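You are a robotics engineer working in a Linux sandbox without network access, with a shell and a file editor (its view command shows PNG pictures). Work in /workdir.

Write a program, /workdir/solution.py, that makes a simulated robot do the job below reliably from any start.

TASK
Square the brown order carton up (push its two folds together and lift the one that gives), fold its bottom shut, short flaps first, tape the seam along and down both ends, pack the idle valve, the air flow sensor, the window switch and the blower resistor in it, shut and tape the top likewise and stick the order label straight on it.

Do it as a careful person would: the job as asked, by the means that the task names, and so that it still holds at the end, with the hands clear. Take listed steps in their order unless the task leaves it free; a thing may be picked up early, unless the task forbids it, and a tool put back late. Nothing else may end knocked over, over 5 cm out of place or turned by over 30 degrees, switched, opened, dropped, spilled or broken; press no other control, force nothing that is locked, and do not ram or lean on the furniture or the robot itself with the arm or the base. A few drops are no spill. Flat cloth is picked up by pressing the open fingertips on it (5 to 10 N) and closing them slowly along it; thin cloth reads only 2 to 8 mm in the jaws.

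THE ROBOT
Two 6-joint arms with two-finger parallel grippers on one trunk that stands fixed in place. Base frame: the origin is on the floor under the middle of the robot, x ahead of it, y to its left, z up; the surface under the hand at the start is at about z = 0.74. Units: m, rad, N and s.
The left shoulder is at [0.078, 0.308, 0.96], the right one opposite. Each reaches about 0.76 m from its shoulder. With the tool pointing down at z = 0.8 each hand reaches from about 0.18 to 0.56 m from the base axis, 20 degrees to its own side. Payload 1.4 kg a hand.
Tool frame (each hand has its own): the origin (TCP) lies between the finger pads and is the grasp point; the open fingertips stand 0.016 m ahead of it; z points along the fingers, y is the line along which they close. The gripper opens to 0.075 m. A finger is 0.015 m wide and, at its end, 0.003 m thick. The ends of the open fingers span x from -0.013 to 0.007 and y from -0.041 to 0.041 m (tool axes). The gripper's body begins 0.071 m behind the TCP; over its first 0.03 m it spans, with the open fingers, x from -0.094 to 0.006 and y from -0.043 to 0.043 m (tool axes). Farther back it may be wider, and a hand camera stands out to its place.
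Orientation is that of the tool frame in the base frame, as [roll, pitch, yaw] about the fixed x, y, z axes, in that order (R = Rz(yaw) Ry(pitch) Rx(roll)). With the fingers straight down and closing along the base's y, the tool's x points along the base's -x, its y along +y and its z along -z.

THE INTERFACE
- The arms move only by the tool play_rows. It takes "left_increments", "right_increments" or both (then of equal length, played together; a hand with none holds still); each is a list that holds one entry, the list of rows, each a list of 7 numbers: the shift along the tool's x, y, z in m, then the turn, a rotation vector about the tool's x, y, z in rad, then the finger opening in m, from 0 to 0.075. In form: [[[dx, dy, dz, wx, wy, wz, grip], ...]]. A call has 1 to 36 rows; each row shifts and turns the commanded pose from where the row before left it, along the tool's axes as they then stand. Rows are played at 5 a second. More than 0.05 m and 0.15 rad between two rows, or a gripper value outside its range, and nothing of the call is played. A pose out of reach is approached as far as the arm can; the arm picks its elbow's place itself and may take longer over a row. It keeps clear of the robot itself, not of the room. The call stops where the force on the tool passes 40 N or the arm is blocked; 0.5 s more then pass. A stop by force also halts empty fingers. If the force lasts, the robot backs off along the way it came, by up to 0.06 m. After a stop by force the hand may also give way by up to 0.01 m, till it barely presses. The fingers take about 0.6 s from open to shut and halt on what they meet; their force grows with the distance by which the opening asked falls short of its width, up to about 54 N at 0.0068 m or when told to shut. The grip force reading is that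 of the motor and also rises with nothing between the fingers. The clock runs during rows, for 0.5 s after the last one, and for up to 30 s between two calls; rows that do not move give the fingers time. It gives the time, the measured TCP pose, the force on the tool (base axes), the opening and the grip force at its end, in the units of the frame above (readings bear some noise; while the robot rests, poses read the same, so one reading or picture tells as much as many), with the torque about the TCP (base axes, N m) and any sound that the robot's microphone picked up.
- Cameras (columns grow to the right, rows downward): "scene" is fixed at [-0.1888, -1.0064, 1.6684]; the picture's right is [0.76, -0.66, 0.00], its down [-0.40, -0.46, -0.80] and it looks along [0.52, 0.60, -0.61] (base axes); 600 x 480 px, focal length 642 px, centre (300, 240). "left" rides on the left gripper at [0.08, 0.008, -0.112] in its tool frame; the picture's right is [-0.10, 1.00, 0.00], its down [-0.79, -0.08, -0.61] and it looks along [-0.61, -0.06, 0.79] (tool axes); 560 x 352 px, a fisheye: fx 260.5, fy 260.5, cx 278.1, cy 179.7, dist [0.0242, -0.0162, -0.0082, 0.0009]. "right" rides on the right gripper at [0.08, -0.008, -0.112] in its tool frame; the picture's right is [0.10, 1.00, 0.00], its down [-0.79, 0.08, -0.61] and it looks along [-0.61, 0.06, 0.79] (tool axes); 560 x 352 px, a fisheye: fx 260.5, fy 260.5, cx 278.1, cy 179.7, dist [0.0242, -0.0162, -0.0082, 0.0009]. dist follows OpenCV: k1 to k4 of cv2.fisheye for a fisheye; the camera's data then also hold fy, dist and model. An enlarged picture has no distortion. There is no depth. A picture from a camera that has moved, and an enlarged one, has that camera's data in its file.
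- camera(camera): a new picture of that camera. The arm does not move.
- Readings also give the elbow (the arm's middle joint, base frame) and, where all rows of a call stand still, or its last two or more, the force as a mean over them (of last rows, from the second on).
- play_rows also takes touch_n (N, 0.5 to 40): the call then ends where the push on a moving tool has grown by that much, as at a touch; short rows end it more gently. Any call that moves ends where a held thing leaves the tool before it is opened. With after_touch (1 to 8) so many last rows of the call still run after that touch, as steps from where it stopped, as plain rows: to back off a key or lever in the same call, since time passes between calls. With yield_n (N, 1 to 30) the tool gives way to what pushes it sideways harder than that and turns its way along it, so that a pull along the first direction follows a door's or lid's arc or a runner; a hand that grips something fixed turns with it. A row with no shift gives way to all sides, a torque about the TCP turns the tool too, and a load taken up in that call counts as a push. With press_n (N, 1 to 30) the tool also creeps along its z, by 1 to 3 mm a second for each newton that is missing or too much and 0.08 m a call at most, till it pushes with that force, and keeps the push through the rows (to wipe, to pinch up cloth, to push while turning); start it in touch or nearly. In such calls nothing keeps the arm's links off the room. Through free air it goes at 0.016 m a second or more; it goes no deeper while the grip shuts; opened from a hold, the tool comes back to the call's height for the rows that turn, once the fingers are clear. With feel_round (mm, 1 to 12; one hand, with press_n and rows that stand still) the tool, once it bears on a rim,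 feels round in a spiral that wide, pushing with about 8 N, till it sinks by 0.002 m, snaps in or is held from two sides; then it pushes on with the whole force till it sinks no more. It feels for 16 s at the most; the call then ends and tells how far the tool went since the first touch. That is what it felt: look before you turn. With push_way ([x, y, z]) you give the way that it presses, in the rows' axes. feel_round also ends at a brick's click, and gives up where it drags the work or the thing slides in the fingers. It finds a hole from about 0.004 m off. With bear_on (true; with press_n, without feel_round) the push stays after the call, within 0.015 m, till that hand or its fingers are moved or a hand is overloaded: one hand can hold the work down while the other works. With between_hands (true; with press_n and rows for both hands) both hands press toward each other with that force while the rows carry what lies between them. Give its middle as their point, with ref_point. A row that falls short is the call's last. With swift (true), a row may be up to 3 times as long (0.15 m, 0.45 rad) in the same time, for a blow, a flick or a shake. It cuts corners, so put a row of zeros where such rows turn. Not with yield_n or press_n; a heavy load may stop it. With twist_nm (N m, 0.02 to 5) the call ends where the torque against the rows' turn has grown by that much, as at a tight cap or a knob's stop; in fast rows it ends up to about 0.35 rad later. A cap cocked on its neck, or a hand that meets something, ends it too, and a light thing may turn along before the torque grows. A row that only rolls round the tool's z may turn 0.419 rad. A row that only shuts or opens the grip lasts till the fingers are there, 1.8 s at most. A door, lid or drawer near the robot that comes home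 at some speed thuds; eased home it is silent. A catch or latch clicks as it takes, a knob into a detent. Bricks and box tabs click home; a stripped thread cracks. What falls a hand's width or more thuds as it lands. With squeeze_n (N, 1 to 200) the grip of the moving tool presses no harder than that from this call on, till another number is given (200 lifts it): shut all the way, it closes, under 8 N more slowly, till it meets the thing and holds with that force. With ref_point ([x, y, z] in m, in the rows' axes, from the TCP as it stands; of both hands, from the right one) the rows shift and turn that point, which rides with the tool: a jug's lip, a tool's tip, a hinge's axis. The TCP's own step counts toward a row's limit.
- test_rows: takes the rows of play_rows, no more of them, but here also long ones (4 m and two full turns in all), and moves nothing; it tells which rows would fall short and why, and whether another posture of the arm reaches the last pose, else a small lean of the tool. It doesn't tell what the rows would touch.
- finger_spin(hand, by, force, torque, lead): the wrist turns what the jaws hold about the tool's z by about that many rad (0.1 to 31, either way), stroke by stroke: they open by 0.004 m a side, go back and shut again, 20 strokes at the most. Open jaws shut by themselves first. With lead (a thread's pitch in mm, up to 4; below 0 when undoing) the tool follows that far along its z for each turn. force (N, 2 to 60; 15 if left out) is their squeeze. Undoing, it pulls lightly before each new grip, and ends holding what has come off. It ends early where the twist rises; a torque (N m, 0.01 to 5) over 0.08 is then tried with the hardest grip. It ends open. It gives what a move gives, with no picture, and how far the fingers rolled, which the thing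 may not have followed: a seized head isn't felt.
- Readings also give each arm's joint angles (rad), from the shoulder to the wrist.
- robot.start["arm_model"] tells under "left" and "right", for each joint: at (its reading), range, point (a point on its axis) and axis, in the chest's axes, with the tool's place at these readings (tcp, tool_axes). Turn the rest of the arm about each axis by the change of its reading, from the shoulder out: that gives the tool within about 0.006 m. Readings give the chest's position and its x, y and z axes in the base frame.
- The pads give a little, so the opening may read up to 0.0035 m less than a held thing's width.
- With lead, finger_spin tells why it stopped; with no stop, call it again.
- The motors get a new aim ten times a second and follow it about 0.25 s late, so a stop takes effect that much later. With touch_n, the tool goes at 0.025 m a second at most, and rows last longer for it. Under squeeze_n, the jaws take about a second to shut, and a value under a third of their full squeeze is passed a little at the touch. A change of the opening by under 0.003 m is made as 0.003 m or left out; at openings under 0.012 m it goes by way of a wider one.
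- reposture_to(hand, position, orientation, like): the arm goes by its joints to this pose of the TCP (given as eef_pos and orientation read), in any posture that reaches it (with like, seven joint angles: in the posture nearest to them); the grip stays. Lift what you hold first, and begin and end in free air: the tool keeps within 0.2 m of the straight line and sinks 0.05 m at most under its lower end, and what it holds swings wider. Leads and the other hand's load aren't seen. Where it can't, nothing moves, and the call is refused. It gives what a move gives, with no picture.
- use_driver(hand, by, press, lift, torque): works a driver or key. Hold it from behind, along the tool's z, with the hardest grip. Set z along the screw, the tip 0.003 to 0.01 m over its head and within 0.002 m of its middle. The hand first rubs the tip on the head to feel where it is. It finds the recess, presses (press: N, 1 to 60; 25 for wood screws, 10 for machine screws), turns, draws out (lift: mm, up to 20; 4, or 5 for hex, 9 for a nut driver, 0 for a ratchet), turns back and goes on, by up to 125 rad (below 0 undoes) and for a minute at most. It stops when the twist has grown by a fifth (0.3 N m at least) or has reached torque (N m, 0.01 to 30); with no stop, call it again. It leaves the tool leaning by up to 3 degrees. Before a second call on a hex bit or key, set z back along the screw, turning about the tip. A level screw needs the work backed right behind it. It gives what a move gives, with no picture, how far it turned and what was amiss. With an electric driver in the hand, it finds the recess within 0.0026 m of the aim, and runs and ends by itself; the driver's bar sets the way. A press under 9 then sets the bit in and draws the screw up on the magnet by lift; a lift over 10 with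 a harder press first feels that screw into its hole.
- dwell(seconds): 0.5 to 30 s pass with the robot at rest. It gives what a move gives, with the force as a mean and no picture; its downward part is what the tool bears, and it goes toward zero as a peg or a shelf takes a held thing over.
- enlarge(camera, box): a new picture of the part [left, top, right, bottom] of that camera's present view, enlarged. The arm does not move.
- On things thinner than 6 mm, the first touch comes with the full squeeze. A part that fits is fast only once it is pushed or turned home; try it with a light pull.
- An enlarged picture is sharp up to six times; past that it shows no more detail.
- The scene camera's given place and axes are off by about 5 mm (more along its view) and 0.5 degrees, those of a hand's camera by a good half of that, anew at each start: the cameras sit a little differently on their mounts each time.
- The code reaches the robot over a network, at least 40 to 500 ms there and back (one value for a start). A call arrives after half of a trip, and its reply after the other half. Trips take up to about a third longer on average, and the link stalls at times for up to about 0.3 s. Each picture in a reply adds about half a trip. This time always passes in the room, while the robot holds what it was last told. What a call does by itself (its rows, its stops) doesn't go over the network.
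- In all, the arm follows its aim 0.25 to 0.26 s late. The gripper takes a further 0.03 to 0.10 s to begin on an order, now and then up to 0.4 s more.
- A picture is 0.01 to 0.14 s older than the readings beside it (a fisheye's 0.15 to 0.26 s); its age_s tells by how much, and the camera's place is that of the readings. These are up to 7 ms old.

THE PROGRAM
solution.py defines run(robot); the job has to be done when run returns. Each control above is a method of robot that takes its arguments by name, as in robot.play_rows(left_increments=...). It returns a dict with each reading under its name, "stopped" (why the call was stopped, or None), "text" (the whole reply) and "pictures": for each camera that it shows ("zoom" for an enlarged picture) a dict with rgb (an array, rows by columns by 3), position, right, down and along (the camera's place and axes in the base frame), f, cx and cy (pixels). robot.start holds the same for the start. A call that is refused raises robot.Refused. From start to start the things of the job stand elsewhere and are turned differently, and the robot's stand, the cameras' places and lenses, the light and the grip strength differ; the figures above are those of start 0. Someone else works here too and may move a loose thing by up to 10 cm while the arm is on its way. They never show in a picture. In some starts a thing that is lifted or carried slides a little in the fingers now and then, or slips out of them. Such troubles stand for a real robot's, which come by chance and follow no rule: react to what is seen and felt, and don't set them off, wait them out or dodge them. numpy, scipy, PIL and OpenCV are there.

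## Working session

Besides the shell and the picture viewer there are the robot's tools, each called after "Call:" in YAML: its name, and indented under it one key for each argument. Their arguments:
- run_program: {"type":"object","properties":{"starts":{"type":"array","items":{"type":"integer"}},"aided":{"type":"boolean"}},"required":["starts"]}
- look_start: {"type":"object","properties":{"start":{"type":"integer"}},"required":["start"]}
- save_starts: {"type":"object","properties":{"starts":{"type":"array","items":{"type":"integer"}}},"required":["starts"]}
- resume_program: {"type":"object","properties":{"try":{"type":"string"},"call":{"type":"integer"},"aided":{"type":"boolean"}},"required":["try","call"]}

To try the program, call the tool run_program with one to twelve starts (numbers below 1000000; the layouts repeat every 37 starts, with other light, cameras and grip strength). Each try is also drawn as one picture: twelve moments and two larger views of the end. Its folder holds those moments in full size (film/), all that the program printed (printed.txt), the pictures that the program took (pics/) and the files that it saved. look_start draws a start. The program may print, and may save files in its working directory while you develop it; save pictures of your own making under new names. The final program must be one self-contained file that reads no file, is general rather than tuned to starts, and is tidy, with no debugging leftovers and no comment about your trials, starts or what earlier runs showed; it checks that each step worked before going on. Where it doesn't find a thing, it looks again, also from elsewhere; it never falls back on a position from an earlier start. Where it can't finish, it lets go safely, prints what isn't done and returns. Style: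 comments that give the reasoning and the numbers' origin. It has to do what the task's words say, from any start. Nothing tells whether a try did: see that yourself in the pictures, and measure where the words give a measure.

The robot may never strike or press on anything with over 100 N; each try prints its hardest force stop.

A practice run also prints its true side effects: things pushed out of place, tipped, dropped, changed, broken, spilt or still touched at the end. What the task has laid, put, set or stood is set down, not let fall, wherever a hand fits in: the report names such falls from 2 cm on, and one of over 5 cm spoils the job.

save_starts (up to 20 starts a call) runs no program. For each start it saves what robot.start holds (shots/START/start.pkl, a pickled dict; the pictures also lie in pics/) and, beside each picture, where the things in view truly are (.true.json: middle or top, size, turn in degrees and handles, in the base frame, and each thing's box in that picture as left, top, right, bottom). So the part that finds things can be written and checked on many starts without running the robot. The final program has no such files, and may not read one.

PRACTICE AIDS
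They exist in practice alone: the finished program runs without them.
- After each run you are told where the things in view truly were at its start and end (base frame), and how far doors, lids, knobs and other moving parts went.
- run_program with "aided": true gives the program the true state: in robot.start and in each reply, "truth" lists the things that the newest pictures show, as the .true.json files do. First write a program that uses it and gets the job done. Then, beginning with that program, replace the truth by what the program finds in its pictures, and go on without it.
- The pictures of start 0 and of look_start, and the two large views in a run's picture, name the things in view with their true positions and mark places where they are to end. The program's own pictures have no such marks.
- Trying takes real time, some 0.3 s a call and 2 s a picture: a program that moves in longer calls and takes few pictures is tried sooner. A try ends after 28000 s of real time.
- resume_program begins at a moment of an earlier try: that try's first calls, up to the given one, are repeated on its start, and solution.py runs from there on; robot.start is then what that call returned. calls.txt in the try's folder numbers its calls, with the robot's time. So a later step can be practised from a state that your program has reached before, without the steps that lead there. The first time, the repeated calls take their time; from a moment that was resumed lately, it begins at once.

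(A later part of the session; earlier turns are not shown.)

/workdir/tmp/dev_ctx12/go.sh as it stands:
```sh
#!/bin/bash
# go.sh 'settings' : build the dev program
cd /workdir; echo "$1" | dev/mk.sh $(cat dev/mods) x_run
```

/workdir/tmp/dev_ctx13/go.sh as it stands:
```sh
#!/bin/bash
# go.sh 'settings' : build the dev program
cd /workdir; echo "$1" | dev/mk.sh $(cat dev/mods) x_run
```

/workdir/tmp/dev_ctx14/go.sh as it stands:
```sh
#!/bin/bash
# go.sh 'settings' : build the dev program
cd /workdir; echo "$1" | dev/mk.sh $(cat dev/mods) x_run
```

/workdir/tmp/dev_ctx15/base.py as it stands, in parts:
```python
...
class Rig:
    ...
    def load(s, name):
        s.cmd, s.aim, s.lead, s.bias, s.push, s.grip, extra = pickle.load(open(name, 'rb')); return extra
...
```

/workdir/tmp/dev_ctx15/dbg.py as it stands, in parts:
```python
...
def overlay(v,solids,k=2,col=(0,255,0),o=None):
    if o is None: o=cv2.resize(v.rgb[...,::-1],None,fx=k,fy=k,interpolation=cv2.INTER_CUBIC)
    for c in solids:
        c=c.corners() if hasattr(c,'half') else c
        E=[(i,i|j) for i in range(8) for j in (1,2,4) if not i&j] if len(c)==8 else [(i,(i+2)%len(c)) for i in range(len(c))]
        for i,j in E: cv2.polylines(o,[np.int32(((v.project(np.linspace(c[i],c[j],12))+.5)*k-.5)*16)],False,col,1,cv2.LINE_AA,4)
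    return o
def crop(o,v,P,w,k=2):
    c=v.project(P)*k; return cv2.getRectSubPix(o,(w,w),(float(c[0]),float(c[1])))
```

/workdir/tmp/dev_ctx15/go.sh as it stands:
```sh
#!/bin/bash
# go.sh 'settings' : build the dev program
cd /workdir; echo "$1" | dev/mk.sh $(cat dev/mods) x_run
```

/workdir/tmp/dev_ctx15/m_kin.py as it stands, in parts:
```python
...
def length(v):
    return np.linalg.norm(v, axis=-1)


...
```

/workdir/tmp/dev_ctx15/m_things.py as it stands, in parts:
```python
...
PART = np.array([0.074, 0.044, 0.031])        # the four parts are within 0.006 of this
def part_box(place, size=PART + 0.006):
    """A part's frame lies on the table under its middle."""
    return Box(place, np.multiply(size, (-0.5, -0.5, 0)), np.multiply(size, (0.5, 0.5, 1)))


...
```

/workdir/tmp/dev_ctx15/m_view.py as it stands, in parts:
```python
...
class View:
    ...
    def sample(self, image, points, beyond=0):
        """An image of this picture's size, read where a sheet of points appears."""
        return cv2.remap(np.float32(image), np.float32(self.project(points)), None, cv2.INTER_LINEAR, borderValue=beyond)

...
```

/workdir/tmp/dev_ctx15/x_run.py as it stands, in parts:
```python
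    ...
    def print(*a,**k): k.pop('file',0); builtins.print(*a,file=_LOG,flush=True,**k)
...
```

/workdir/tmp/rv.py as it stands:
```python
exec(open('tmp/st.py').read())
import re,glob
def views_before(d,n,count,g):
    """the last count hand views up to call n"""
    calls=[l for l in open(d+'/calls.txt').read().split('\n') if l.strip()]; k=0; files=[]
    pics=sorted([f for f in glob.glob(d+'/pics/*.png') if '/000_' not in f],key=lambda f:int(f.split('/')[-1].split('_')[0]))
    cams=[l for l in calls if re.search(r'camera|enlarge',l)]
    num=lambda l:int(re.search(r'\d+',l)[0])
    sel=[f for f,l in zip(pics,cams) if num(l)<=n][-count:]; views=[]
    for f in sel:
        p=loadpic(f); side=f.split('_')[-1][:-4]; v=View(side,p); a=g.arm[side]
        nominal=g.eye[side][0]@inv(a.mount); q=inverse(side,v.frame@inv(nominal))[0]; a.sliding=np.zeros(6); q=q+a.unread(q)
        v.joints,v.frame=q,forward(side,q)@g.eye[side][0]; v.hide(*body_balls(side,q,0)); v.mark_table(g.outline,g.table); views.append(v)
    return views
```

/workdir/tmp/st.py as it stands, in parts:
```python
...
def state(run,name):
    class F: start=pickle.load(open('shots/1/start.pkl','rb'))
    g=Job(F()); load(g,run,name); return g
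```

```bash
cd /workdir; cat dev/sl.sh; cat dev/sum.sh; awk '/SAVED s7/,0' runs/094_start103/log.txt | cut -c1-260 | head -90; grep -n "parts" runs/094_start103/log.txt | head -3 | cut -c1-400; cat dev/x_fold.py; cat dev/x_run.py
```

```text
#!/bin/bash
# sl.sh rundir [from-step] [to-step]: compact log
awk "/^== ${2:-[0-9]+} /,/^== ${3:-99} /" $1/log.txt | grep -v "rivals\|^  File\|^    [ a-z~^]" | cut -c1-${W:-170} | sed 's/gun-true None//; s/gap 0.021[789] //; s/heard: //; s/ shear / sh /; s/; the commanded.*//' | tr -s ' ' | sed 's/\. / /g; s/\.\]/]/g; s/\[ /[/g' | tr '\n' '|'; echo
#!/bin/bash
# sum.sh rundir... : steps and troubles of each run on one line
for d in "$@"; do echo -n "${d##*start}: "; grep -h "^==\|MISSED\|Failed\|Missed\|SAVED held\|SAVED short\|^quarter\|^shove\|^drag r\|^drag l\|thud" $d/log.txt | sed -E 's/^== ([0-9]+).*\[([0-9]+)\].*/|\1@\2/; s/SAVED (held|short).*/\1/; s/^(quarter|shove|drag).*/\1/; s/MISSED (.{0,34}).*/M(\1)/; s/.*(Failed|Missed): (.{0,40}).*/F(\2)/; s/.*\[([0-9]+)\].*thud.*/thud\1/' | grep -v raise | uniq -c | awk '{n=$1; $1=""; printf "%s%s", $0, (n>1?"x" n:"")}'; echo; done
SAVED s7 after call 353 t=876
== 7 packing the parts [353] t=876
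  work cost 30.0
workplace right[3.72] [(63, 55, -22)]
carry_towards right[   0.06 1000.   1000.  ] [(0, 0, 87), (0, 0, 48)]
   r pinch 0.0030 err [ 1.  1. -2.] [-1. -0.  1.]
   r over 0.0030 err [ 0. -1.  1.] [-6.  1. -4.]
  seen [366] t=912 match 0.967 [ 0.52  -0.22   0.778] yaw -52.6 shear 0.0 moved [-0.  5.] | true lw=90 [-11. -10. -11.] -1.7
  work cost 4.0
workplace right[3.47] [(63, 55, -22)]
  cost here 30.0 best 1.1
carry_towards right[   0.01 1000.   1000.  ] [(6, -8, 55), (9, -5, 30)]
   r pinch 0.0030 err [-0. -0. -2.] [ 0. -1.  1.]
   r over 0.0030 err [-3. -0.  0.] [-7.  2. -3.]
  seen [379] t=943 match 0.885 [ 0.551 -0.404  0.778] yaw -68.2 shear 0.0 moved [31. -4.] | true lw=90 [ 11. -19. -11.] -17.7
  cost here 1.0 best 1.0
  draw in: 352.3 to 3.4, reach 1.0 [-0.1    0.075  0.   ]
drag right[   1.05 1125.  ] [(60, -12, 43), (55, -16, 46), (45, -1, 46)]
   r there err [-20. -10. -28.] [ 7. -0.  1.]
  parts [392] 0.537 -0.875 y-43 m0.02 | 0.580 -0.916 y-46 m0.43 | 0.482 -0.010 y-23 m0.85 | 0.476 0.110 y69 m0.91 | 0.600 0.028 y-1 m0.27
lay_ready left[4.6] [(21, 22, -45)]
  parts [396] 0.606 0.037 y-3 m0.47 | 0.600 0.028 y-1 m0.00
gap 0.049
   l down 0.0490 err [ 1.  2. -0.] [ 1. -2.  2.]
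  work cost 30.8
workplace right[4.09] [(63, 55, -22)]
carry_towards right[   0.01 1000.   1000.  ] [(7, -8, 48), (6, -8, 51)]
  seen [424] t=1061 match 0.980 [ 0.533 -0.404  0.778] yaw -60.2 shear 0.0 moved [-18.  -1.] | true lw=90 [ -8. -20. -11.] -9.6
  rivals [(18687, 0, np.float64(0.0)), (18368, 0, np.float64(0.0))]
  work cost 25.6
workplace right[4.04] [(63, 55, -22)]
carry_towards right[   0.01 1000.   1000.  ] [(8, -6, 39), (6, -8, 51)]
   r pinch 0.0030 err [-0. -0. -4.] [0. 1. 1.]
   r over 0.0030 err [-4. -2. -2.] [ 4.  1. -2.]
  seen [439] t=1094 match 0.958 [ 0.523 -0.226  0.778] yaw -52.9 shear 0.0 moved [ 3. -1.] | true lw=90 [-10.   4. -11.] 1.4
  work cost 4.1
workplace right[3.65] [(63, 55, -22)]
  cost here 508.5 best 508.6
  draw in: 191.3 to 17.0, reach 614.0 [-0.1  0.1  0. ]
  parts [442] 0.483 -0.011 y-22 m0.85 | 0.758 -0.174 y-67 m0.54 | 0.476 0.110 y69 m0.90 | 0.552 0.066 y25 m0.39
  cost here 23.1 best 1.0
carry_towards right[   0.01 1000.   1000.  ] [(6, -8, 54), (9, -5, 31)]
   r pinch 0.0030 err [-1. -1. -1.] [-1.  0.  1.]
   r over 0.0030 err [-4. -2. -1.] [-8.  3. -3.]
  seen [456] t=1135 match 0.879 [ 0.554 -0.404  0.778] yaw -69.2 shear 0.0 moved [34. -4.] | true lw=90 [ 12. -17. -11.] -18.7
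  seen [460] t=1144 match 0.961 [ 0.532 -0.414  0.778] yaw -55.7 shear 0.0 moved [ 12. -14.] | true lw=90 [-10. -27. -11.] -5.2
  cost here 0.5 best 0.5
  draw in: 567.3 to 3.6, reach 4.2 [-0.1 -0.1  0. ]
drag right[   4.19 1141.42] [(59, -20, 48), (60, -17, 31), (44, -32, 33)]
   r there err [-21.  -5. -28.] [ 1.  2. -1.]
  parts [471] 0.482 -0.010 y-23 m0.84 | 0.761 -0.177 y-67 m0.54 | 0.476 0.110 y69 m0.90 | 0.541 -0.906 y-61 m0.03 | 0.495 -0.840 y-54 m-0.25 | 0.550 0.065 y26 m0.45
  cost here 0.5 best 0.5
  draw in: 577.3 to 3.6, reach 5.3 [-0.1 -0.1  0. ]
drag right[   5.32 1141.42] [(59, -20, 48), (58, -36, 49), (44, -32, 32)]
   r there err [-19.   3. -28.] [2. 3. 1.]
  parts [484] 0.482 -0.010 y-23 m0.86 | 0.758 -0.179 y-66 m0.55 | 0.477 0.110 y70 m0.91 | 0.490 -0.836 y-55 m-0.22 | 0.539 -0.908 y-59 m0.03 | 0.551 0.065 y26 m0.42
  cost here 0.5 best 0.5
  draw in: 527.5 to 3.4, reach 4.6 [-0.1 -0.1  0. ]
drag right[   4.56 1141.42] [(59, -20, 48), (58, -36, 49), (44, -32, 32)]
   r there err [-17.   2. -28.] [ 1.  3. -0.]
  parts [496] 0.756 -0.180 y-69 m0.63 | 0.483 -0.010 y-23 m0.85 | 0.476 0.110 y69 m0.90 | 0.552 0.066 y27 m0.41
  cost here 0.5 best 0.5
  draw in: 598.7 to 3.8, reach 2.9 [-0.1 -0.1  0. ]
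drag right[   2.92 1141.42] [(60, -7, -41), (59, -20, -12), (48, -34, 4)]
   r there err [-18.  -1. -28.] [ 5.  3. -0.]
  parts [508] 0.756 -0.181 y-70 m0.63 | 0.482 -0.011 y-23 m0.85 | 0.476 0.110 y70 m0.91 | 0.551 0.066 y27 m0.42
  cost here 0.5 best 0.5
  draw in: 607.7 to 4.0, reach 2.8 [-0.1 -0.1  0. ]
drag right[   2.78 1141.42] [(60, -7, -41), (59, -20, -12), (48, -34, 4)]
   r there err [-18.   2. -28.] [ 6.  2. -1.]
  parts [520] 0.481 -0.010 y-23 m0.86 | 0.753 -0.180 y-64 m0.63 | 0.476 0.110 y69 m0.91 | 0.551 0.066 y27 m0.45
  cost here 0.4 best 0.4
  draw in: 467.2 to 3.2, reach 1.8 [-0.1   -0.075  0.   ]
drag right[   1.79 1125.  ] [(59, -19, 47), (55, -17, 32), (43, -33, 34)]
   r there err [-21.  -3. -28.] [ 8.  2. -1.]
  parts [530] 0.751 -0.182 y-68 m0.66 | 0.482 -0.010 y-22 m0.84 | 0.476 0.109 y70 m0.92 | 0.493 -0.833 y-56 m-0.38 | 0.544 -0.908 y-60 m-0.03 | 0.551 0.065 y26 m0.43
Traceback (most recent call last):
  File "solution.py", line 2680, in run
    g.persist(steps[k][1]); save(g,'s%d'%(k+1) if k else 'found')
    ~~~~~~~~~^^^^^^^^^^^^^
  File "solution.py", line 2502, in persist
    return step()
  File "solution.py", line 2333, in pack
    self.handle_part(self.pack_next)
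    ~~~~~~~~~~~~~~~~^^^^^^^^^^^^^^^^
  File "solution.py", line 2305, in handle_part
    action(*arguments)
    ~~~~~~^^^^^^^^^^^^
  File "solution.py", line 2294, in pack_next
    return self.lay_ready(ease.argmax() if ease.max() > 5 else ease.argmin(), wanted, self.carton.frame)
3:  parts [29] 0.763 -0.164 y75 m0.80 | 0.483 -0.005 y-23 m0.89 | 0.478 0.113 y70 m0.89 | 0.605 0.032 y-1 m0.47
183:== 7 packing the parts [353] t=876
201:  parts [392] 0.537 -0.875 y-43 m0.02 | 0.580 -0.916 y-46 m0.43 | 0.482 -0.010 y-23 m0.85 | 0.476 0.110 y69 m0.91 | 0.600 0.028 y-1 m0.27
import sys
DRY='dry' in sys.argv[0]
def say(*a,**k): print(*a,file=sys.stderr if DRY else sys.stdout,**k)
def show(side,way,w,tag=''):
    say(tag,[tuple(int(v) for v in np.degrees([np.pi-q[1:4].sum(),q[4],q[5]]).round()) for q in inverse(side,np.array(way))[0]])
def why(g,side,way,boxes,opening=None):
    out=[]
    for k,T in enumerate(way):
        q,room=inverse(side,T); c,r=body_balls(side,q,g.arm[side].grip if opening is None else opening,g.arm[side].load)
        bx=boxes[k] if isinstance(boxes[0],list) else boxes
        D=np.array([b.distance(c)-r for b in bx]+[g.gaps(side,q,[],opening)[1]])[:,2:]; i,j=np.unravel_index(D.argmin(),D.shape)
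        out.append('room %.2f box%d ball%d %.0f'%(room,i,j+2,1000*D.min()))
    say(' | '.join(out))
def note(g,side,way,costs): show(side,way,0,sys._getframe(1).f_code.co_name+' '+side+str(np.round(costs,2)))
TRACE=True
def trace(g,side,tag,short=0):
    if TRACE:
        a=g.arm[side]; print('  ',side[0],tag,'err',((at(a.tool,a.push_at)-at(a.aim,a.push_at))*1000).round(),a.force.round(),end=''); None if short else angles(g) if TRACE>1 else print()
def truth_line():
    short = lambda k: ''.join(w[0] for w in k.split())
    return ' '.join('%s=%.0f' % (short(k), t['now']) for k, t in sorted(TRUTH.items(), key=lambda x: x[0].split()[::-1]) if 'now' in t and abs(t['now'])>2.5 and k not in ('back wall','right wall') and not ('bottom' in k and abs(t['now']-90)<1.5))
def seen(g,views,c,match):
    B=box_of(TRUTH,0)
    print('  seen [%d] t=%.0f match %.3f'%(NCALL[0],g.readings['clock'],match),c.middle.round(3),'yaw %.1f shear %.1f'%(heading(c.frame[:3,0]),c.shear),'moved',((c.middle-g.carton.middle)*1000).round()[:2],'| true',truth_line(),*([] if B is None else [((c.middle-B[:3,3])*1000).round(),wrap(heading(c.frame[:3,0])-heading(B[:3,0]),180).round(1)])); TRUTH.clear()
    cv2.imwrite('seen%04d.jpg'%NCALL[0],np.hstack([overlay(v,c.boxes(),1) for v in views]))
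def seen_gun(g,views,match,G):
    t=TRUTH.get('red tape gun'); print('  gun [%d] match %.2f'%(NCALL[0],match),G[:3,3].round(3),round(heading(G[:3,0])),*([((G[:3,3]-t['centre'])*1000).round(),round(wrap(heading(G[:3,0])-t['yaw']),1)] if t else []))
    if len(views)<5 and not DRY: cv2.imwrite('seen%04d.jpg'%NCALL[0],np.hstack([overlay(v,[at(G,s) for s in GUN_SHAPE],1) for v in views]))
def gun_error(g,pic=0):
    if DRY or not g.carton: return
    a=g.arm[RIGHT]; G=a.tool@inv(g.gun_hold); TRUTH.clear(); (TRACE>1 or pic and 'truth' in g.readings) and cam(g,'scene'); t=TRUTH.get('red tape gun'); C=g.carton.frame; B=box_of(TRUTH,0); e=''
    if t and B is not None and t.get('handles'):
        y=B[:3,1]*np.sign(B[:3,1]@C[:3,1]); c,h=[(np.array(p)-B[:3,3])@y*1000 for p in (t['centre'],t['handles'][0])]; e='TRUE h%.0f c%.0f r%.0f'%(h,c,c+1.5*(c-h))
    print('  [%d] gap %.4f roller'%(NCALL[0],a.gap),(at(inv(C)@G,ROLLER)*1000).round(),'F',(a.force@C[:3,:3]).round(),e,*[x for x in truth_line().split() if x[0] in 'fb' and 30<int(x.split('=')[1])<89])
    TRACE>1 and zoomat(g,at(G,ROLLER),150)

NAMES=('idle valve','air flow sensor','window switch','blower resistor')
def seen_parts(g,views,found):
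    print('  parts [%d]'%NCALL[0],' | '.join('%.3f %.3f y%d m%.2f'%(*p[:2,3],wrap(heading(p[:3,0]),180),m) for p,m in found))
    if len(views)<5: cv2.imwrite('part%04d.jpg'%NCALL[0],np.hstack([overlay(v,[part_box(p,PART) for p,m in found],1) for v in views]))
def parts_true(g):
    if DRY: return
    print('   true',' | '.join('%s %s y%d t%d'%(n[0],(at(inv(g.carton.frame),TRUTH[n]['centre'])*1000).round(),wrap(TRUTH[n]['yaw']-heading(g.carton.frame[:3,0]),180),TRUTH[n].get('tilt',0)) for n in NAMES if n in TRUTH))
def label_true(g,side):
    if DRY or TRACE<2: return
    a=g.arm[side]; TRUTH.clear(); cam(g,'scene'); t=TRUTH.get('order label',{}); f=TRUTH.get('label feeder',{})
    print('  [%d] gap %.4f tip'%(NCALL[0],a.gap),a.tip.round(3),'err',((a.tip-at(a.aim,TIP))*1000).round(),'F',a.force.round(),'label',t.get('centre'),t.get('yaw'),'tilt',t.get('tilt'),t.get('foot_top_z'),t.get('size'),'feeder',f.get('centre'))
    zoomat(g,t.get('centre',a.tip),110)
import builtins,traceback
if not DRY:
    _LOG=open('log.txt','w')
    def print(*a,**k): k.pop('file',0); builtins.print(*a,file=_LOG,flush=True,**k)
def run(robot):
    global TRACE
    TRACE=not DRY
    g=Job(robot); steps=g.steps(); k=FIRST
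    if RESUME and not DRY: load(g,*RESUME); FIX(g)
    try:
        for k in range(0 if DRY else FIRST,LAST):
            print('== %d %s [%d] t=%.0f'%(k,steps[k][0],NCALL[0],g.readings['clock']))
            g.persist(steps[k][1]); save(g,'s%d'%(k+1) if k else 'found')
        builtins.print('DONE',LAST)
    except (Failed,robot.Refused) as e:
        if DRY: raise
        print(traceback.format_exc()); builtins.print('FAILED step',k,e)
    except Exception:
        print(traceback.format_exc()); raise
    g.let_go(); DRY or box_true(g)
RESUME=None; FIRST=0; LAST=13; LIMIT=9000; FIX=lambda g:None
```

View /workdir/runs/094_start103/part0530.jpg

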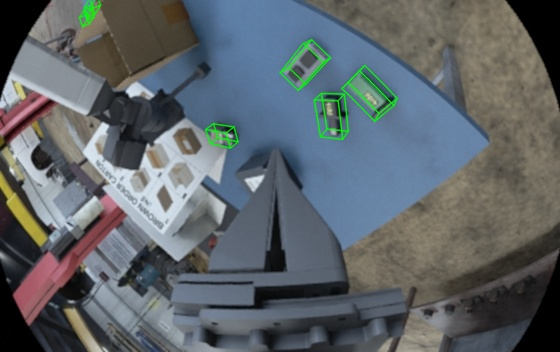

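```bash
cd /workdir; dev/go.sh '' ; cat tmp/st.py; cat > tmp/p1.py <<'E'
exec(open('tmp/rv.py').read())
import builtins
g=state('094_start103','s7'); d='runs/094_start103'
v=views_before(d,530,1,g)[0]
o=overlay(v,g.solids['sheet'],4); o=overlay(v,[part_box(p,PART) for p in g.parts],4,(0,0,255),o)
P=g.parts[int(np.argmax([p[0,3] for p in g.parts]))]
ims=[crop(o,v,P[:3,3],500,4)]
vs=views_before(d,29,14,g)
vs=sorted(vs,key=lambda v:length(v.frame[:3,3]-P[:3,3])+10*(v.sample(~v.hidden,P[None,None,:3,3])[0,0]<.5))[:5]
for v in vs:
    o=overlay(v,g.solids['sheet'],4); o=overlay(v,[part_box(p,PART) for p in g.parts],4,(0,0,255),o); ims.append(crop(o,v,P[:3,3],500,4)); builtins.print(length(v.frame[:3,3]-P[:3,3]))
cv2.imwrite('tmp/a.png',np.vstack([np.hstack(ims[:3]),np.hstack(ims[3:])]))
E
python3 tmp/p1.py
```

```text
exec(open('tmp/c1.py').read().split("if __name")[0])
DRY=True
def state(run,name):
    class F: start=pickle.load(open('shots/1/start.pkl','rb'))
    g=Job(F()); load(g,run,name); return g
0.6774765522875299
0.6886023879195108
0.7206566975869726
0.7281466817215543
0.7512391352072316
```

View /workdir/tmp/a.png

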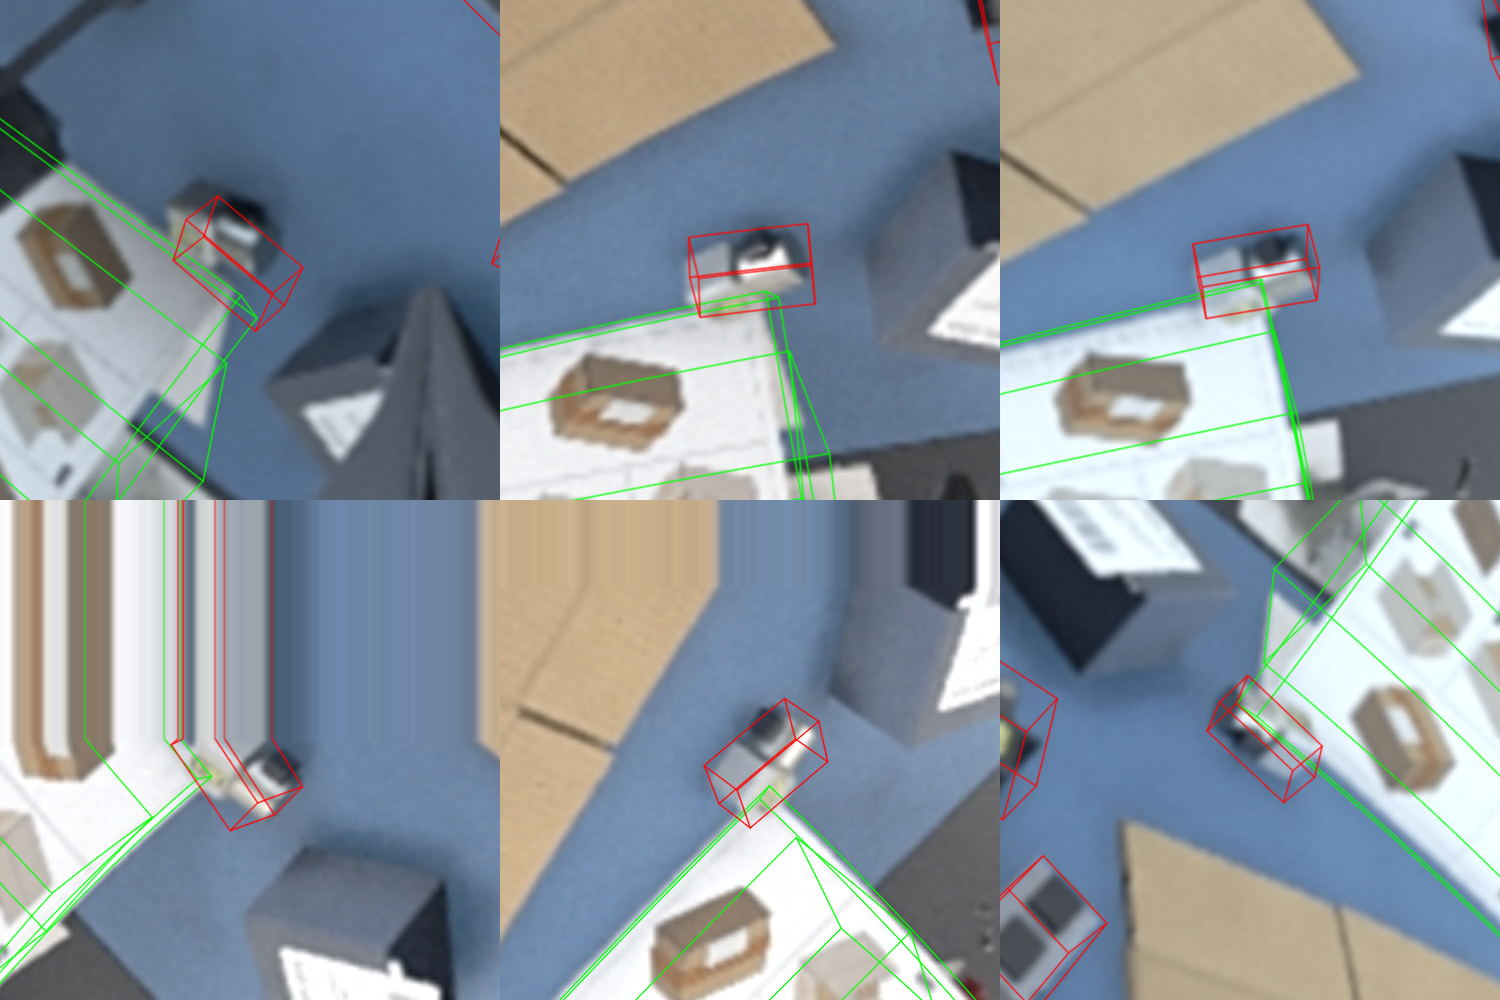

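```bash
cd /workdir; ls runs/094_start103/pics | tail -5; cat runs/094_start103/printed.txt | tail -20 | cut -c1-400; python3 - <<'E'
import json,glob,pickle
for f in sorted(glob.glob('runs/094_start103/pics/*.true.json'))[:1]+glob.glob('shots/29/pics/*scene*.true.json'):
    for t in (lambda j: j if isinstance(j,list) else j.get('things',j))(json.load(open(f))):
        if isinstance(t,dict) and any(k in t.get('name','') for k in ('valve','sensor','switch','resistor','sheet','feeder')): print(f[-30:],t['name'],t.get('centre'),t.get('yaw'),t.get('size'))
E
```

```text
588_scene.png
589_left.json
589_left.png
590_right.json
590_right.png
FAILED step 7 a part is out of reach
ts/29/pics/000_scene.true.json idle valve [0.757, -0.128, 0.759] 103.0 [0.07, 0.049, 0.036]
ts/29/pics/000_scene.true.json air flow sensor [0.597, 0.058, 0.754] 2.0 [0.078, 0.05, 0.026]
ts/29/pics/000_scene.true.json window switch [0.475, 0.014, 0.757] -21.0 [0.078, 0.04, 0.031]
ts/29/pics/000_scene.true.json blower resistor [0.468, 0.131, 0.756] -107.0 [0.07, 0.044, 0.03]
```

View /workdir/runs/094_start103/film.png

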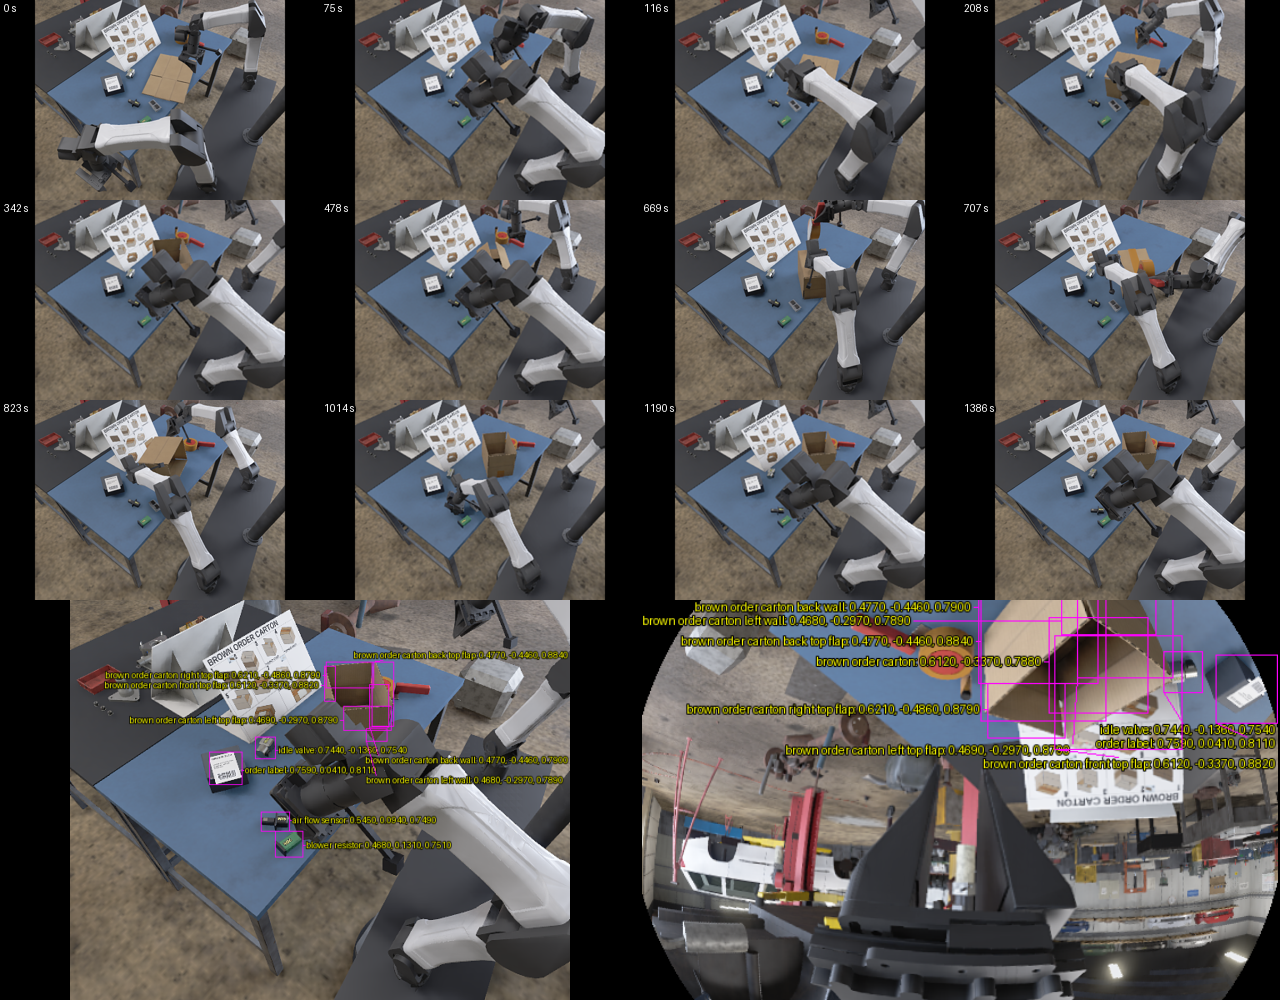

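```bash
cd /workdir; grep "seen \[" runs/094_start103/log.txt | sed 's/true.*\(\[[^[]*\] [^ ]*\)$/\1/' | cut -c1-150; cat tmp/e4.py; cat dev/m_arm.py
```

```text
  seen [73] t=208 match 0.984 [ 0.452 -0.196  0.812] yaw -80.0 shear 3.7 moved [-12.  13.] | [ -9. -19. -12.] -4.0
  seen [90] t=258 match 0.982 [ 0.508 -0.227  0.861] yaw -48.3 shear -6.9 moved [ 8. -2.] | [ -5. -29. -12.] -0.8
  seen [104] t=289 match 0.983 [ 0.499 -0.225  0.861] yaw -50.5 shear -3.9 moved [-1. -0.] | [ -0. -25. -12.] -1.6
  seen [119] t=333 match 0.982 [ 0.488 -0.207  0.861] yaw -48.7 shear -2.6 moved [-12.  18.] | [  2. -23. -12.] 0.8
  seen [134] t=373 match 0.919 [ 0.481 -0.205  0.861] yaw -53.6 shear 1.6 moved [-6.  2.] | [ -6. -21. -12.] -4.1
  seen [144] t=402 match 0.977 [ 0.487 -0.212  0.861] yaw -47.7 shear -0.1 moved [ 5. -7.] | [ -2. -20. -12.] -2.0
  seen [159] t=440 match 0.929 [ 0.486 -0.219  0.861] yaw -50.3 shear 1.3 moved [-1. -7.] | [  0. -25. -12.] -3.6
  seen [170] t=469 match 0.976 [ 0.476 -0.224  0.861] yaw -54.6 shear 0.0 moved [-9. -5.] | [ -5. -18. -12.] -2.9
  seen [196] t=525 match 0.970 [ 0.477 -0.229  0.861] yaw -55.5 shear 0.0 moved [ 1. -5.] | [ -2. -22. -12.] -3.6
  seen [235] t=610 match 0.982 [ 0.468 -0.231  0.861] yaw -53.7 shear 0.0 moved [-9. -2.] | [ -3. -20. -12.] -2.6
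  seen [301] t=754 match 0.987 [ 0.467 -0.223  0.861] yaw -50.2 shear 0.0 moved [3. 2.] | [ -6. -19. -12.] -1.5
  seen [308] t=774 match 0.987 [ 0.533 -0.186  0.861] yaw -74.2 shear 0.0 moved [-3. -2.] | [ -0. -24. -12.] -3.2
  seen [317] t=797 match 0.977 [ 0.549 -0.229  0.861] yaw -84.1 shear 0.0 moved [ 7. -4.] | [  0. -28. -12.] -3.8
  seen [335] t=836 match 0.977 [ 0.596 -0.229  0.814] yaw -86.3 shear 0.0 moved [ 5. -4.] | [ -4. -29. -11.] -3.3
  seen [353] t=876 match 0.991 [ 0.565 -0.238  0.778] yaw -85.0 shear 0.0 moved [12. -6.] | [ -5. -27. -11.] -3.0
  seen [366] t=912 match 0.967 [ 0.52  -0.22   0.778] yaw -52.6 shear 0.0 moved [-0.  5.] | [-11. -10. -11.] -1.7
  seen [379] t=943 match 0.885 [ 0.551 -0.404  0.778] yaw -68.2 shear 0.0 moved [31. -4.] | [ 11. -19. -11.] -17.7
  seen [424] t=1061 match 0.980 [ 0.533 -0.404  0.778] yaw -60.2 shear 0.0 moved [-18.  -1.] | [ -8. -20. -11.] -9.6
  seen [439] t=1094 match 0.958 [ 0.523 -0.226  0.778] yaw -52.9 shear 0.0 moved [ 3. -1.] | [-10.   4. -11.] 1.4
  seen [456] t=1135 match 0.879 [ 0.554 -0.404  0.778] yaw -69.2 shear 0.0 moved [34. -4.] | [ 12. -17. -11.] -18.7
  seen [460] t=1144 match 0.961 [ 0.532 -0.414  0.778] yaw -55.7 shear 0.0 moved [ 12. -14.] | [-10. -27. -11.] -5.2
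RESUME=('094_start105','s3'); FIRST=3; LAST=4
IMS=[]
def shot(g,tag):
    trace(g,RIGHT,tag); TRUTH.clear()
    for s in (RIGHT,):
        a=g.arm[s]; lag=inverse(s,a.sent)[0]-inverse(s,a.reading)[0]; print('     q',np.degrees(a.q).round(),'lag',np.degrees(lag).round(1),'fr',np.degrees(friction_lag(a.q)*a.sliding).round(1),'trim',np.degrees(a.trim).round(1),a.gap)
    a=zoomat(g,np.array([.47,-.22,.87]),300)['rgb']; c=cam(g,RIGHT)['rgb']; print('     ',truth_line(),end=''); box_of(TRUTH)
    IMS.append(np.vstack([cv2.resize(a,(320,256)),cv2.resize(c,(320,201))])[...,::-1]); z=IMS+[0*IMS[0]]*(-len(IMS)%5); cv2.imwrite('x.png',np.vstack([np.hstack(z[i:i+5]) for i in range(0,len(z),5)]))
def line(self,ways,**k):
    for s,w in ways.items():
        for T in (w if isinstance(w,list) else [w]):
            Arms.line(self,{s:T},**k); shot(self,'line')
Job.line=line
def fc(self,*a,**k): Job.line=Arms.line; raise Failed('x')
Job.find_carton=fc

# ------------------------------------------------------------------ moving the soft arms
# Each joint is a spring with dry friction. Both figures come from the lag of the
# joint readings behind the command, set against the force and torque readings.

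STIFFNESS = np.array([76, 76, 76, 9.6, 9.4, 10])
# Beyond the motors, unseen by the readings, a joint has some play and sags for each metre of the
# hand's lever. These two come from matching the hand cameras' pictures over many postures.
PLAY = np.radians([0.16, 0.03, 0, 0, 0.09, 0.09])
SAG, HAND_BALANCE = np.radians([0, 1.0, 1.2, 3.2, 6.0, 0]), np.array([-0.04, 0, -0.13])


def friction_lag(q):
    return np.radians([0.38, max(0.3, 1.0 + 0.9 * np.sin(q[1])), 1.05, 0.9, 0.8, 0.67])


class Arm:
    """Where one arm is meant to be, and the command that gets it there."""

    def __init__(self, side, readings):
        self.side, self.readings = side, readings
        self.offset = np.zeros(6)             # how far each joint truly lies from its reading
        self.mount = pose()                   # and the camera from its given place
        self.sliding = np.zeros(6)            # the way each joint last went, -1 to 1
        self.grip = float(np.clip(self.gap, 0, OPEN))
        self.slacken()
        self.empty()

    def slacken(self):
        self.q, self.sent, self.push = self.joints, self.reading, np.zeros(3)
        self.trim = np.zeros(6)               # what the spring model leaves unexplained

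    def empty(self):
        self.held, self.taken_at = 0.0, None  # the width of what it holds, and the pose in which it took that
        self.load = np.zeros((0, 4))          # balls (x, y, z, radius) round it
        self.weight, self.weight_at, self.push_at = 0.0, TIP, TIP

    @property
    def reading(self):
        turn = Rotation.from_euler("xyz", self.readings[self.side + "_orientation"])
        return pose(self.readings[self.side + "_eef_pos"], turn.as_matrix())

    def unread(self, q):
        return self.offset - PLAY * self.sliding - SAG * lever(self.side, q, HAND_BALANCE)[:, 2]

    @property
    def joints(self):
        q = inverse(self.side, self.reading)[0]
        return q + self.unread(q)

    @property
    def tool(self):
        return forward(self.side, self.joints)

    @property
    def tip(self):
        return at(self.tool, TIP)

    @property
    def aim(self):
        return forward(self.side, self.q)

    @property
    def gap(self):
        return self.readings[self.side + "_finger_gap"]

    @property
    def holding(self):
        return 0 < self.held < 3 * self.gap

    def command(self, q, push):
        """The pose to send so that friction, load and push leave the joints at q."""
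        self.sliding = np.clip(self.sliding + (q - self.q) / np.radians(0.25), -1, 1)
        self.q, self.push = q, push
        torque = lever(self.side, q, self.push_at) @ push + lever(self.side, q, self.weight_at) @ (self.weight * Z)
        ahead = q - self.unread(q) + friction_lag(q) * self.sliding + self.trim + torque / STIFFNESS
        return forward(self.side, np.clip(ahead, LOW + [0, 0, 0.3, 0.005, 0.005, 0.005], HIGH - 0.005))

    def row_to(self, T, opening):
        step, self.sent = inv(self.sent) @ T, T
        return [float(value) for value in (*step[:3, 3], *turn_of(step[:3, :3]), opening)]


class Arms:
    """Plays joint paths and straight lines on one arm or both."""

    def __init__(self, robot):
        self.robot = robot
        self.readings = dict(robot.start)
        self.arm = {side: Arm(side, self.readings) for side in SIDES}
        self.moving, self.heard = False, ""

    def call(self, control, **arguments):
        reply = getattr(self.robot, control)(**arguments)
        self.readings.update(reply)
        self.moving = control == "play_rows"
        self.heard += "".join(line for line in reply["text"].splitlines() if line.startswith("heard"))
        return reply

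    def command_afresh(self, arm):
        """Rows count from the robot's command, which it replaces by the measured pose when a call is stopped or
        ends out of reach. This gives the command outright; if that is refused, it has been replaced."""
        turn = Rotation.from_matrix(arm.sent[:3, :3]).as_euler("xyz")
        with suppress(self.robot.Refused):
            if not self.call("reposture_to", hand=arm.side, position=arm.sent[:3, 3].tolist(), orientation=turn.tolist(),
                             like=list(self.readings[arm.side + "_joint angles"]))["stopped"]:
                return
        arm.sent = arm.reading

    def play(self, paths, push=None, grip=None, **options):
        """paths: joint angles by side, one per row. push: the force to exert at the end. grip: the opening, or several from start to end."""
        count, steps = max(map(len, paths.values())), []
        arms = [self.arm[side] for side in paths]
        for arm, path in zip(arms, paths.values()):
            openings = np.ravel((grip or {}).get(arm.side, arm.grip))
            openings = np.interp(range(1, count + 1), np.linspace(0, count, len(openings)), openings)
            forces = np.linspace(arm.push, (push or {}).get(arm.side, arm.push), count + 1)[1:]
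            steps.append([(arm.command(path[min(k, len(path) - 1)], forces[k]), openings[k]) for k in range(count)])
            arm.grip = float(openings[-1])
        steps = list(zip(*steps))
        while steps:
            rows = []
            while steps and len(rows) < 36:
                # A row may span 0.05 m and 0.15 rad at most.
                pieces = int(1 + np.max([np.divide(apart(arm.sent, T), (0.048, 0.145)) for arm, (T, _) in zip(arms, steps[0])]))
                rows.append([arm.row_to(between(arm.sent, T, 1 / pieces), opening) for arm, (T, opening) in zip(arms, steps[0])])
                if pieces == 1:
                    del steps[0]
            reply = self.call("play_rows", **{side + "_increments": [list(own)] for side, own in zip(paths, zip(*rows))}, **options)
            if reply["stopped"]:
                for arm in self.arm.values():
                    arm.slacken()
                    self.command_afresh(arm)
                raise Missed(reply["stopped"])
            if "out of reach" in reply["text"]:
                for arm in arms:
                    self.command_afresh(arm)
        if any(arm.held and not arm.holding for arm in arms):
            raise Missed("a thing has slipped out of the jaws")

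    def line(self, ways, pace=0.025, rest=0, **options):
        """Straight lines through the poses given by side, at pace metres a row."""
        ways = {side: way if isinstance(way, list) else [way] for side, way in ways.items()}
        paths = {side: [] for side in ways}
        now = {side: self.arm[side].aim for side in ways}
        for k in range(max(map(len, ways.values()))):
            goal = {side: way[min(k, len(way) - 1)] for side, way in ways.items()}
            count = int(1 + np.max([np.divide(apart(now[side], goal[side]), (pace, 4 * pace)) for side in ways]))
            for side in ways:
                for i in range(1, count + 1):
                    q, room = inverse(side, between(now[side], goal[side], i / count))
                    if room < -0.1:
                        raise Missed("the %s arm cannot reach" % side)
                    paths[side].append(np.clip(q, LOW, HIGH))
            now = goal
        self.play({side: path + path[-1:] * rest for side, path in paths.items()}, **options)

    def stay(self, sides, rows=2, **options):
        self.play({side: [self.arm[side].q] * rows for side in sides}, **options)

    def set_grip(self, side, opening, rows=4, **options):
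        self.stay([side], rows, grip={side: opening}, **options)

    def grasp(self, side, widths, squeeze):
        """Shut the jaws on a thing whose width lies between these two."""
        arm = self.arm[side]
        self.set_grip(side, 0, 7, squeeze_n=squeeze)
        if not widths[0] < arm.gap < widths[1]:
            self.set_grip(side, OPEN)
            raise Missed("the jaws have not got the thing")
        arm.held, arm.taken_at = arm.gap, arm.aim

    def settle(self, *sides, within=0.0015):
        """In free air: trim the command until the joints read what they should."""
        for _ in range(3):
            off = [side for side in sides if np.linalg.norm(
                at(self.arm[side].tool, self.arm[side].push_at) - at(self.arm[side].aim, self.arm[side].push_at)) > within]
            if not off:
                return
            for side in off:
                arm = self.arm[side]
                short = arm.q - arm.joints
                wrong = np.abs(short) > np.radians(0.12)
                onward = wrong & (short * arm.sliding > 0.8 * np.abs(short))
                arm.trim = np.clip(arm.trim + short * np.where(onward, 1.0, 0.5 * wrong), -0.06, 0.06)
                arm.sliding = np.where(wrong, np.sign(short), arm.sliding)
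            self.stay(off)

    def wait(self, seconds):
        self.call("dwell", seconds=seconds)
```

```bash
cd /workdir; python3 - <<'E'
import cv2,numpy as np
ims=[cv2.imread('runs/094_start103/seen%04d.jpg'%n) for n in (366,379,439)]
W=max(i.shape[1] for i in ims)
cv2.imwrite('tmp/a.png',np.vstack([np.pad(i,((0,0),(0,W-i.shape[1]),(0,0))) for i in ims]))
E
cat dev/m_carry.py
```

```text
# ------------------------------------------------------------------ carrying and turning the carton

class Carrying(Folding):

    def places(self, yaws):
        """Frames in which the carton would stand on the table, and the room round each."""
        frames = all_standing(np.arange(0.3, 0.63, 0.02), np.arange(-0.5, 0.2, 0.025), yaws, self.table + self.carton.height)
        room = self.room_round(frames, hull(self.carton.height))
        return frames[room > 0.02], room[room > 0.02]

    def carried(self, place):
        """The carton's frames on its way to a place, in sixths, its lowest corner 0.03 over the table."""
        middle, points = pose(-WALL / 2 * Z), hull(self.carton.height).corners()
        frames = [between(self.carton.frame @ middle, place @ middle, t) @ inv(middle) for t in np.linspace(0, 1, 7)]
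        return np.array([pose((self.table + 0.03 - at(frame, points)[:, 2].min()) * Z) @ frame for frame in frames] + [place])

    def pinches(self):
        """The best holds on the middle of a long flap, where a lift does not shear the carton. Of a lying carton
        it is the upper one; the jaws may meet it up to 45 degrees too steep, for they tip the carton up anyway.
        The flap then stays bent by a quarter of that, so each hold is given with it bent and with it straight."""
        carton, found = self.carton, []
        lying = carton.frame[2, 2] < 0.5
        holds = grid((-0.025, 0, 0.025), range(-70, 71, 10), (1, -1))
        for side, edge, sixths in product(SIDES, SIDES, range(4 if lying else 1)):
            if carton.crease(edge)[2, 3] > self.table + 0.05:
                meets = astride(holds, carton, edge, 0, -15 * sixths, FLAP - BITE)
                grips = np.stack([astride(holds, carton, edge, bend, bend, FLAP - BITE) for bend in (-4 * sixths, 0)], 1)
                boxes = self.boxes("carton") + carton.boxes(**{edge: 180})
                costs = np.maximum(*(self.strain(side, pose(back * carton.frame[:3, 2]) @ meets, boxes, opening=0.045, alone=True)[1]
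                                     for back in (0, 0.04)))
                costs += 10 * np.abs(holds[:, 0]) + (holds[:, 1] / 100) ** 2 + 0.1 * sixths ** 2
                found += [(costs[k], side, sixths, meets[k], inv(carton.frame) @ grips[k]) for k in np.argsort(costs)[:20]]
        return [pinch for pinch in found if pinch[0] < min(pinch[0] for pinch in found) + 2]

    def plan_carry(self, goal):
        """The hold and the way that bring the carton nearest to the goal."""
        carton, yaw = self.carton, heading(self.carton.frame[:3, 0])
        goal = goal @ pose(R=rot(Z, 180 * (goal[:3, 0] @ carton.frame[:3, 0] < 0)))
        places = np.concatenate([[goal], self.places(yaw + np.arange(-60, 61, 20))[0]])
        shortfall, plans = remoteness(places, goal), []
        shortfall = 8 * shortfall + (shortfall > 0.005)
        for cost, side, sixths, meet, (grip, straight) in self.pinches():
            room = inverse(side, pose(0.05 * Z) @ places @ grip)[1]
            for k in np.argsort(shortfall + over(0.2 - room, 0.12)).take([0, 1, 5, 25, 125], mode="clip"):
                frames = self.carried(places[k])[sixths:]
                worst = self.strain(side, frames @ grip, self.boxes("carton"), opening=0, alone=True)[1].max()
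                cramped = over(0.025 - self.room_round(frames[1:], hull(carton.height), 1).min(), 0.015)
                plans.append((cost + worst + cramped + shortfall[k], side, meet, grip, straight, frames))
        return min(plans, key=lambda plan: plan[0])

    def carry_towards(self, goal):
        """Take the carton by a long flap, stand it up if it lies, and carry it as near to the goal as one hold allows."""
        carton = self.carton
        cost, side, meet, grip, straight, frames = self.plan_carry(goal)
        arm, askew = self.arm[side], apart(meet, carton.frame @ straight)[1]
        note(self, side, [meet, frames[-1] @ grip], [cost, 1000 + np.degrees(askew), 1000 + remoteness(frames[-1], goal)])
        self.make_room(side)
        self.go(side, pose(0.04 * carton.frame[:3, 2]) @ meet, 0.045)
        self.settle(side, within=0.003)
        self.line({side: meet}, pace=0.012)
        # Jaws that meet the flap askew bend it up as they shut, so they rise meanwhile.
        gap = 2 * CARD + BITE * np.tan(askew)
        self.set_grip(side, gap, 2, squeeze_n=30)
        self.line({side: pose((FLAP - BITE) * np.sin(askew) * Z) @ meet}, pace=0.005, grip={side: (gap, 0)})
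        self.grasp(side, (CARD / 4, 3 * CARD), 30)
        trace(self, side, 'pinch %.4f' % arm.gap)
        arm.weight = CARTON_WEIGHT
        try:
            self.line({side: list(frames[:-1] @ grip)}, pace=0.018)
            trace(self, side, 'over %.4f' % arm.gap)
            self.line({side: [frames[-1] @ grip, frames[-1] @ straight]}, pace=0.008)
        finally:
            carton.frame = arm.tool @ inv(grip)
        arm.empty()
        self.set_grip(side, 0.04)
        self.line({side: pose(0.045 * Z) @ arm.aim})
        self.expect(Carton(frames[-1] @ pose(R=rot(Z, 180 * (frames[-1][:3, 0] @ goal[:3, 0] < 0))), carton.height, carton.shear, carton.folded))

    def move_towards(self, goal):
        if self.packed or self.carton.folded[RIGHT]:              # too heavy to hang by a flap, or without a standing one
            return self.shove_carton(goal)
        try:
            self.carry_towards(goal)
            self.find_carton(shear=5)
        except Missed:
            self.find_fallen(2)

    def find_fallen(self, count):
        """It lies on one of that many sides."""
        self.carton, *rivals = self.carton.resting(self.table)[:count]
        self.expect(self.carton)
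        self.let_go()
        self.find_carton(rivals, shear=5)

    def plan_turn(self, frame, pivot, goal):
        """Where the fingertips go on the short walls, the moves that they make together, and the cost."""
        start, end, axis = at(frame, pivot), at(goal, pivot), frame[:3, 0]
        reach = np.hypot(SHORT / 2 + CARD + abs(pivot[1]), self.carton.height + pivot[2])
        moves = [pose(), pose((*end[:2], self.table + reach + 0.015) - start), pose(end - start)]
        tips, costs = {}, []
        for side in SIDES:
            outward = axis * np.sign(axis[1] * FOOT[side][1])
            spot = start + (LONG / 2 + CARD) * outward
            R = attitudes(side, spot, range(-30, 81, 10), range(-70, 71, 10))
            R = R[rise(R, outward) > 8]
            # The carton swings round, so the hand keeps behind the whole plane of its wall.
            balls = hand_balls(0)[6:]
            R = R[(((balls[:, :3] - TIP) @ np.swapaxes(R, 1, 2)) @ outward - balls[:, 3]).min(1) > 0.008]
            # A fingertip that meets the wall with its straight edge foremost slides off it.
            off, liking = pose(0.025 * outward), over(25 - rise(R, outward), 25) + over(-R[:, :, 0] @ outward - 0.1, 0.25)
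            tips[side], cost = self.easiest(side, poking(spot, R, outward), moves + [off, moves[-1] @ off], self.boxes("carton"),
                                            liking, opening=0, alone=True)
            costs.append(cost)
        return tips, moves, max(costs)

    def quarter_turn(self, pivot, goal):
        """Two fingertips take the carton by its short walls, off its balance, and lift: it swings round under them."""
        carton, axis = self.carton, self.carton.frame[:3, 0]
        tips, moves, cost = self.plan_turn(carton.frame, pivot, goal)
        outward = {side: axis * np.sign(axis[1] * FOOT[side][1]) for side in SIDES}
        note(self, RIGHT, [tips[RIGHT]], [cost])
        self.go_both({side: pose(0.025 * outward[side]) @ tips[side] for side in SIDES})
        self.settle(*SIDES)
        self.line(tips, pace=0.005)
        self.stay(SIDES, 4, push={side: -10 * outward[side] for side in SIDES})       # the joints' give takes 3 N of it
        for arm in self.arm.values():
            arm.weight, arm.weight_at = CARTON_WEIGHT / 2, TIP
        self.line({side: moves[1] @ tips[side] for side in SIDES}, pace=0.006, rest=5)
        trace(self, LEFT, 'up'); trace(self, RIGHT, 'up'); TRACE and box_true(self)
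        # Fingertips that have lost the carton spring together by 0.04 and more; then they keep above it.
        end = moves[1 if length(self.arm[LEFT].tip - self.arm[RIGHT].tip) < LONG - 0.015 else 2]
        self.line({side: end @ tips[side] for side in SIDES}, pace=0.006)
        for arm in self.arm.values():
            arm.weight = 0
        self.stay(SIDES, 6, push=dict.fromkeys(SIDES, 0 * Z))
        self.line({side: pose(0.025 * outward[side]) @ end @ tips[side] for side in SIDES}, pace=0.012)
        self.expect(Carton(goal, carton.height, carton.shear, carton.folded))

    def onto_side(self, frame):
        """The pivot, level with the balance of the carton, that lays it on a long wall in its place, and how it then lies."""
        height = self.carton.height
        return (0, -0.06, -0.064), frame @ pose((0, height / 2, SHORT / 2 + CARD - height), rot(X, -90))

    def turning_cost(self, frame):
        return self.plan_turn(frame, *self.onto_side(frame))[2] + over(0.06 - self.room_round(frame[None], hull(self.carton.height))[0], 0.04)

    def turn_upright(self):
        """The taped bottom makes the carton stiff enough to be held between two fingertips. First it is shoved
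        round until its ends face the two hands."""
        for attempt in range(12):
            before, frame, height = self.carton, self.carton.frame, self.carton.height
            if frame[2, 2] < -0.5:
                return self.expect(Carton(frame @ pose(-WALL * Z, rot(X, 180)), WALL + CARD / 2))
            if frame[2, 2] > 0.5:
                places, room = self.places(range(-95, -69, 5))
                places = places[np.argsort(over(0.08 - room, 0.04) + 8 * remoteness(places, frame))[:60:5]]
                goal = self.better_place(frame, places, self.turning_cost, 0.2 * 1.5 ** attempt)
                if goal is not None:
                    self.shove_carton(goal)
                    continue
                save(self, 'shoved')
                self.quarter_turn(*self.onto_side(frame))
            else:
                way = np.sign(frame[2, 1])
                self.quarter_turn((0, 0, 0.012 - WALL), frame @ pose((0, -way * (SHORT + CARD) / 2, -height / 2), rot(X, 90 * way)))
            self.find_carton([before] + [carton for carton in self.carton.resting(self.table)[1:] if carton.frame[2, 2] < -0.5])
        raise Failed("the carton cannot be turned over")
```

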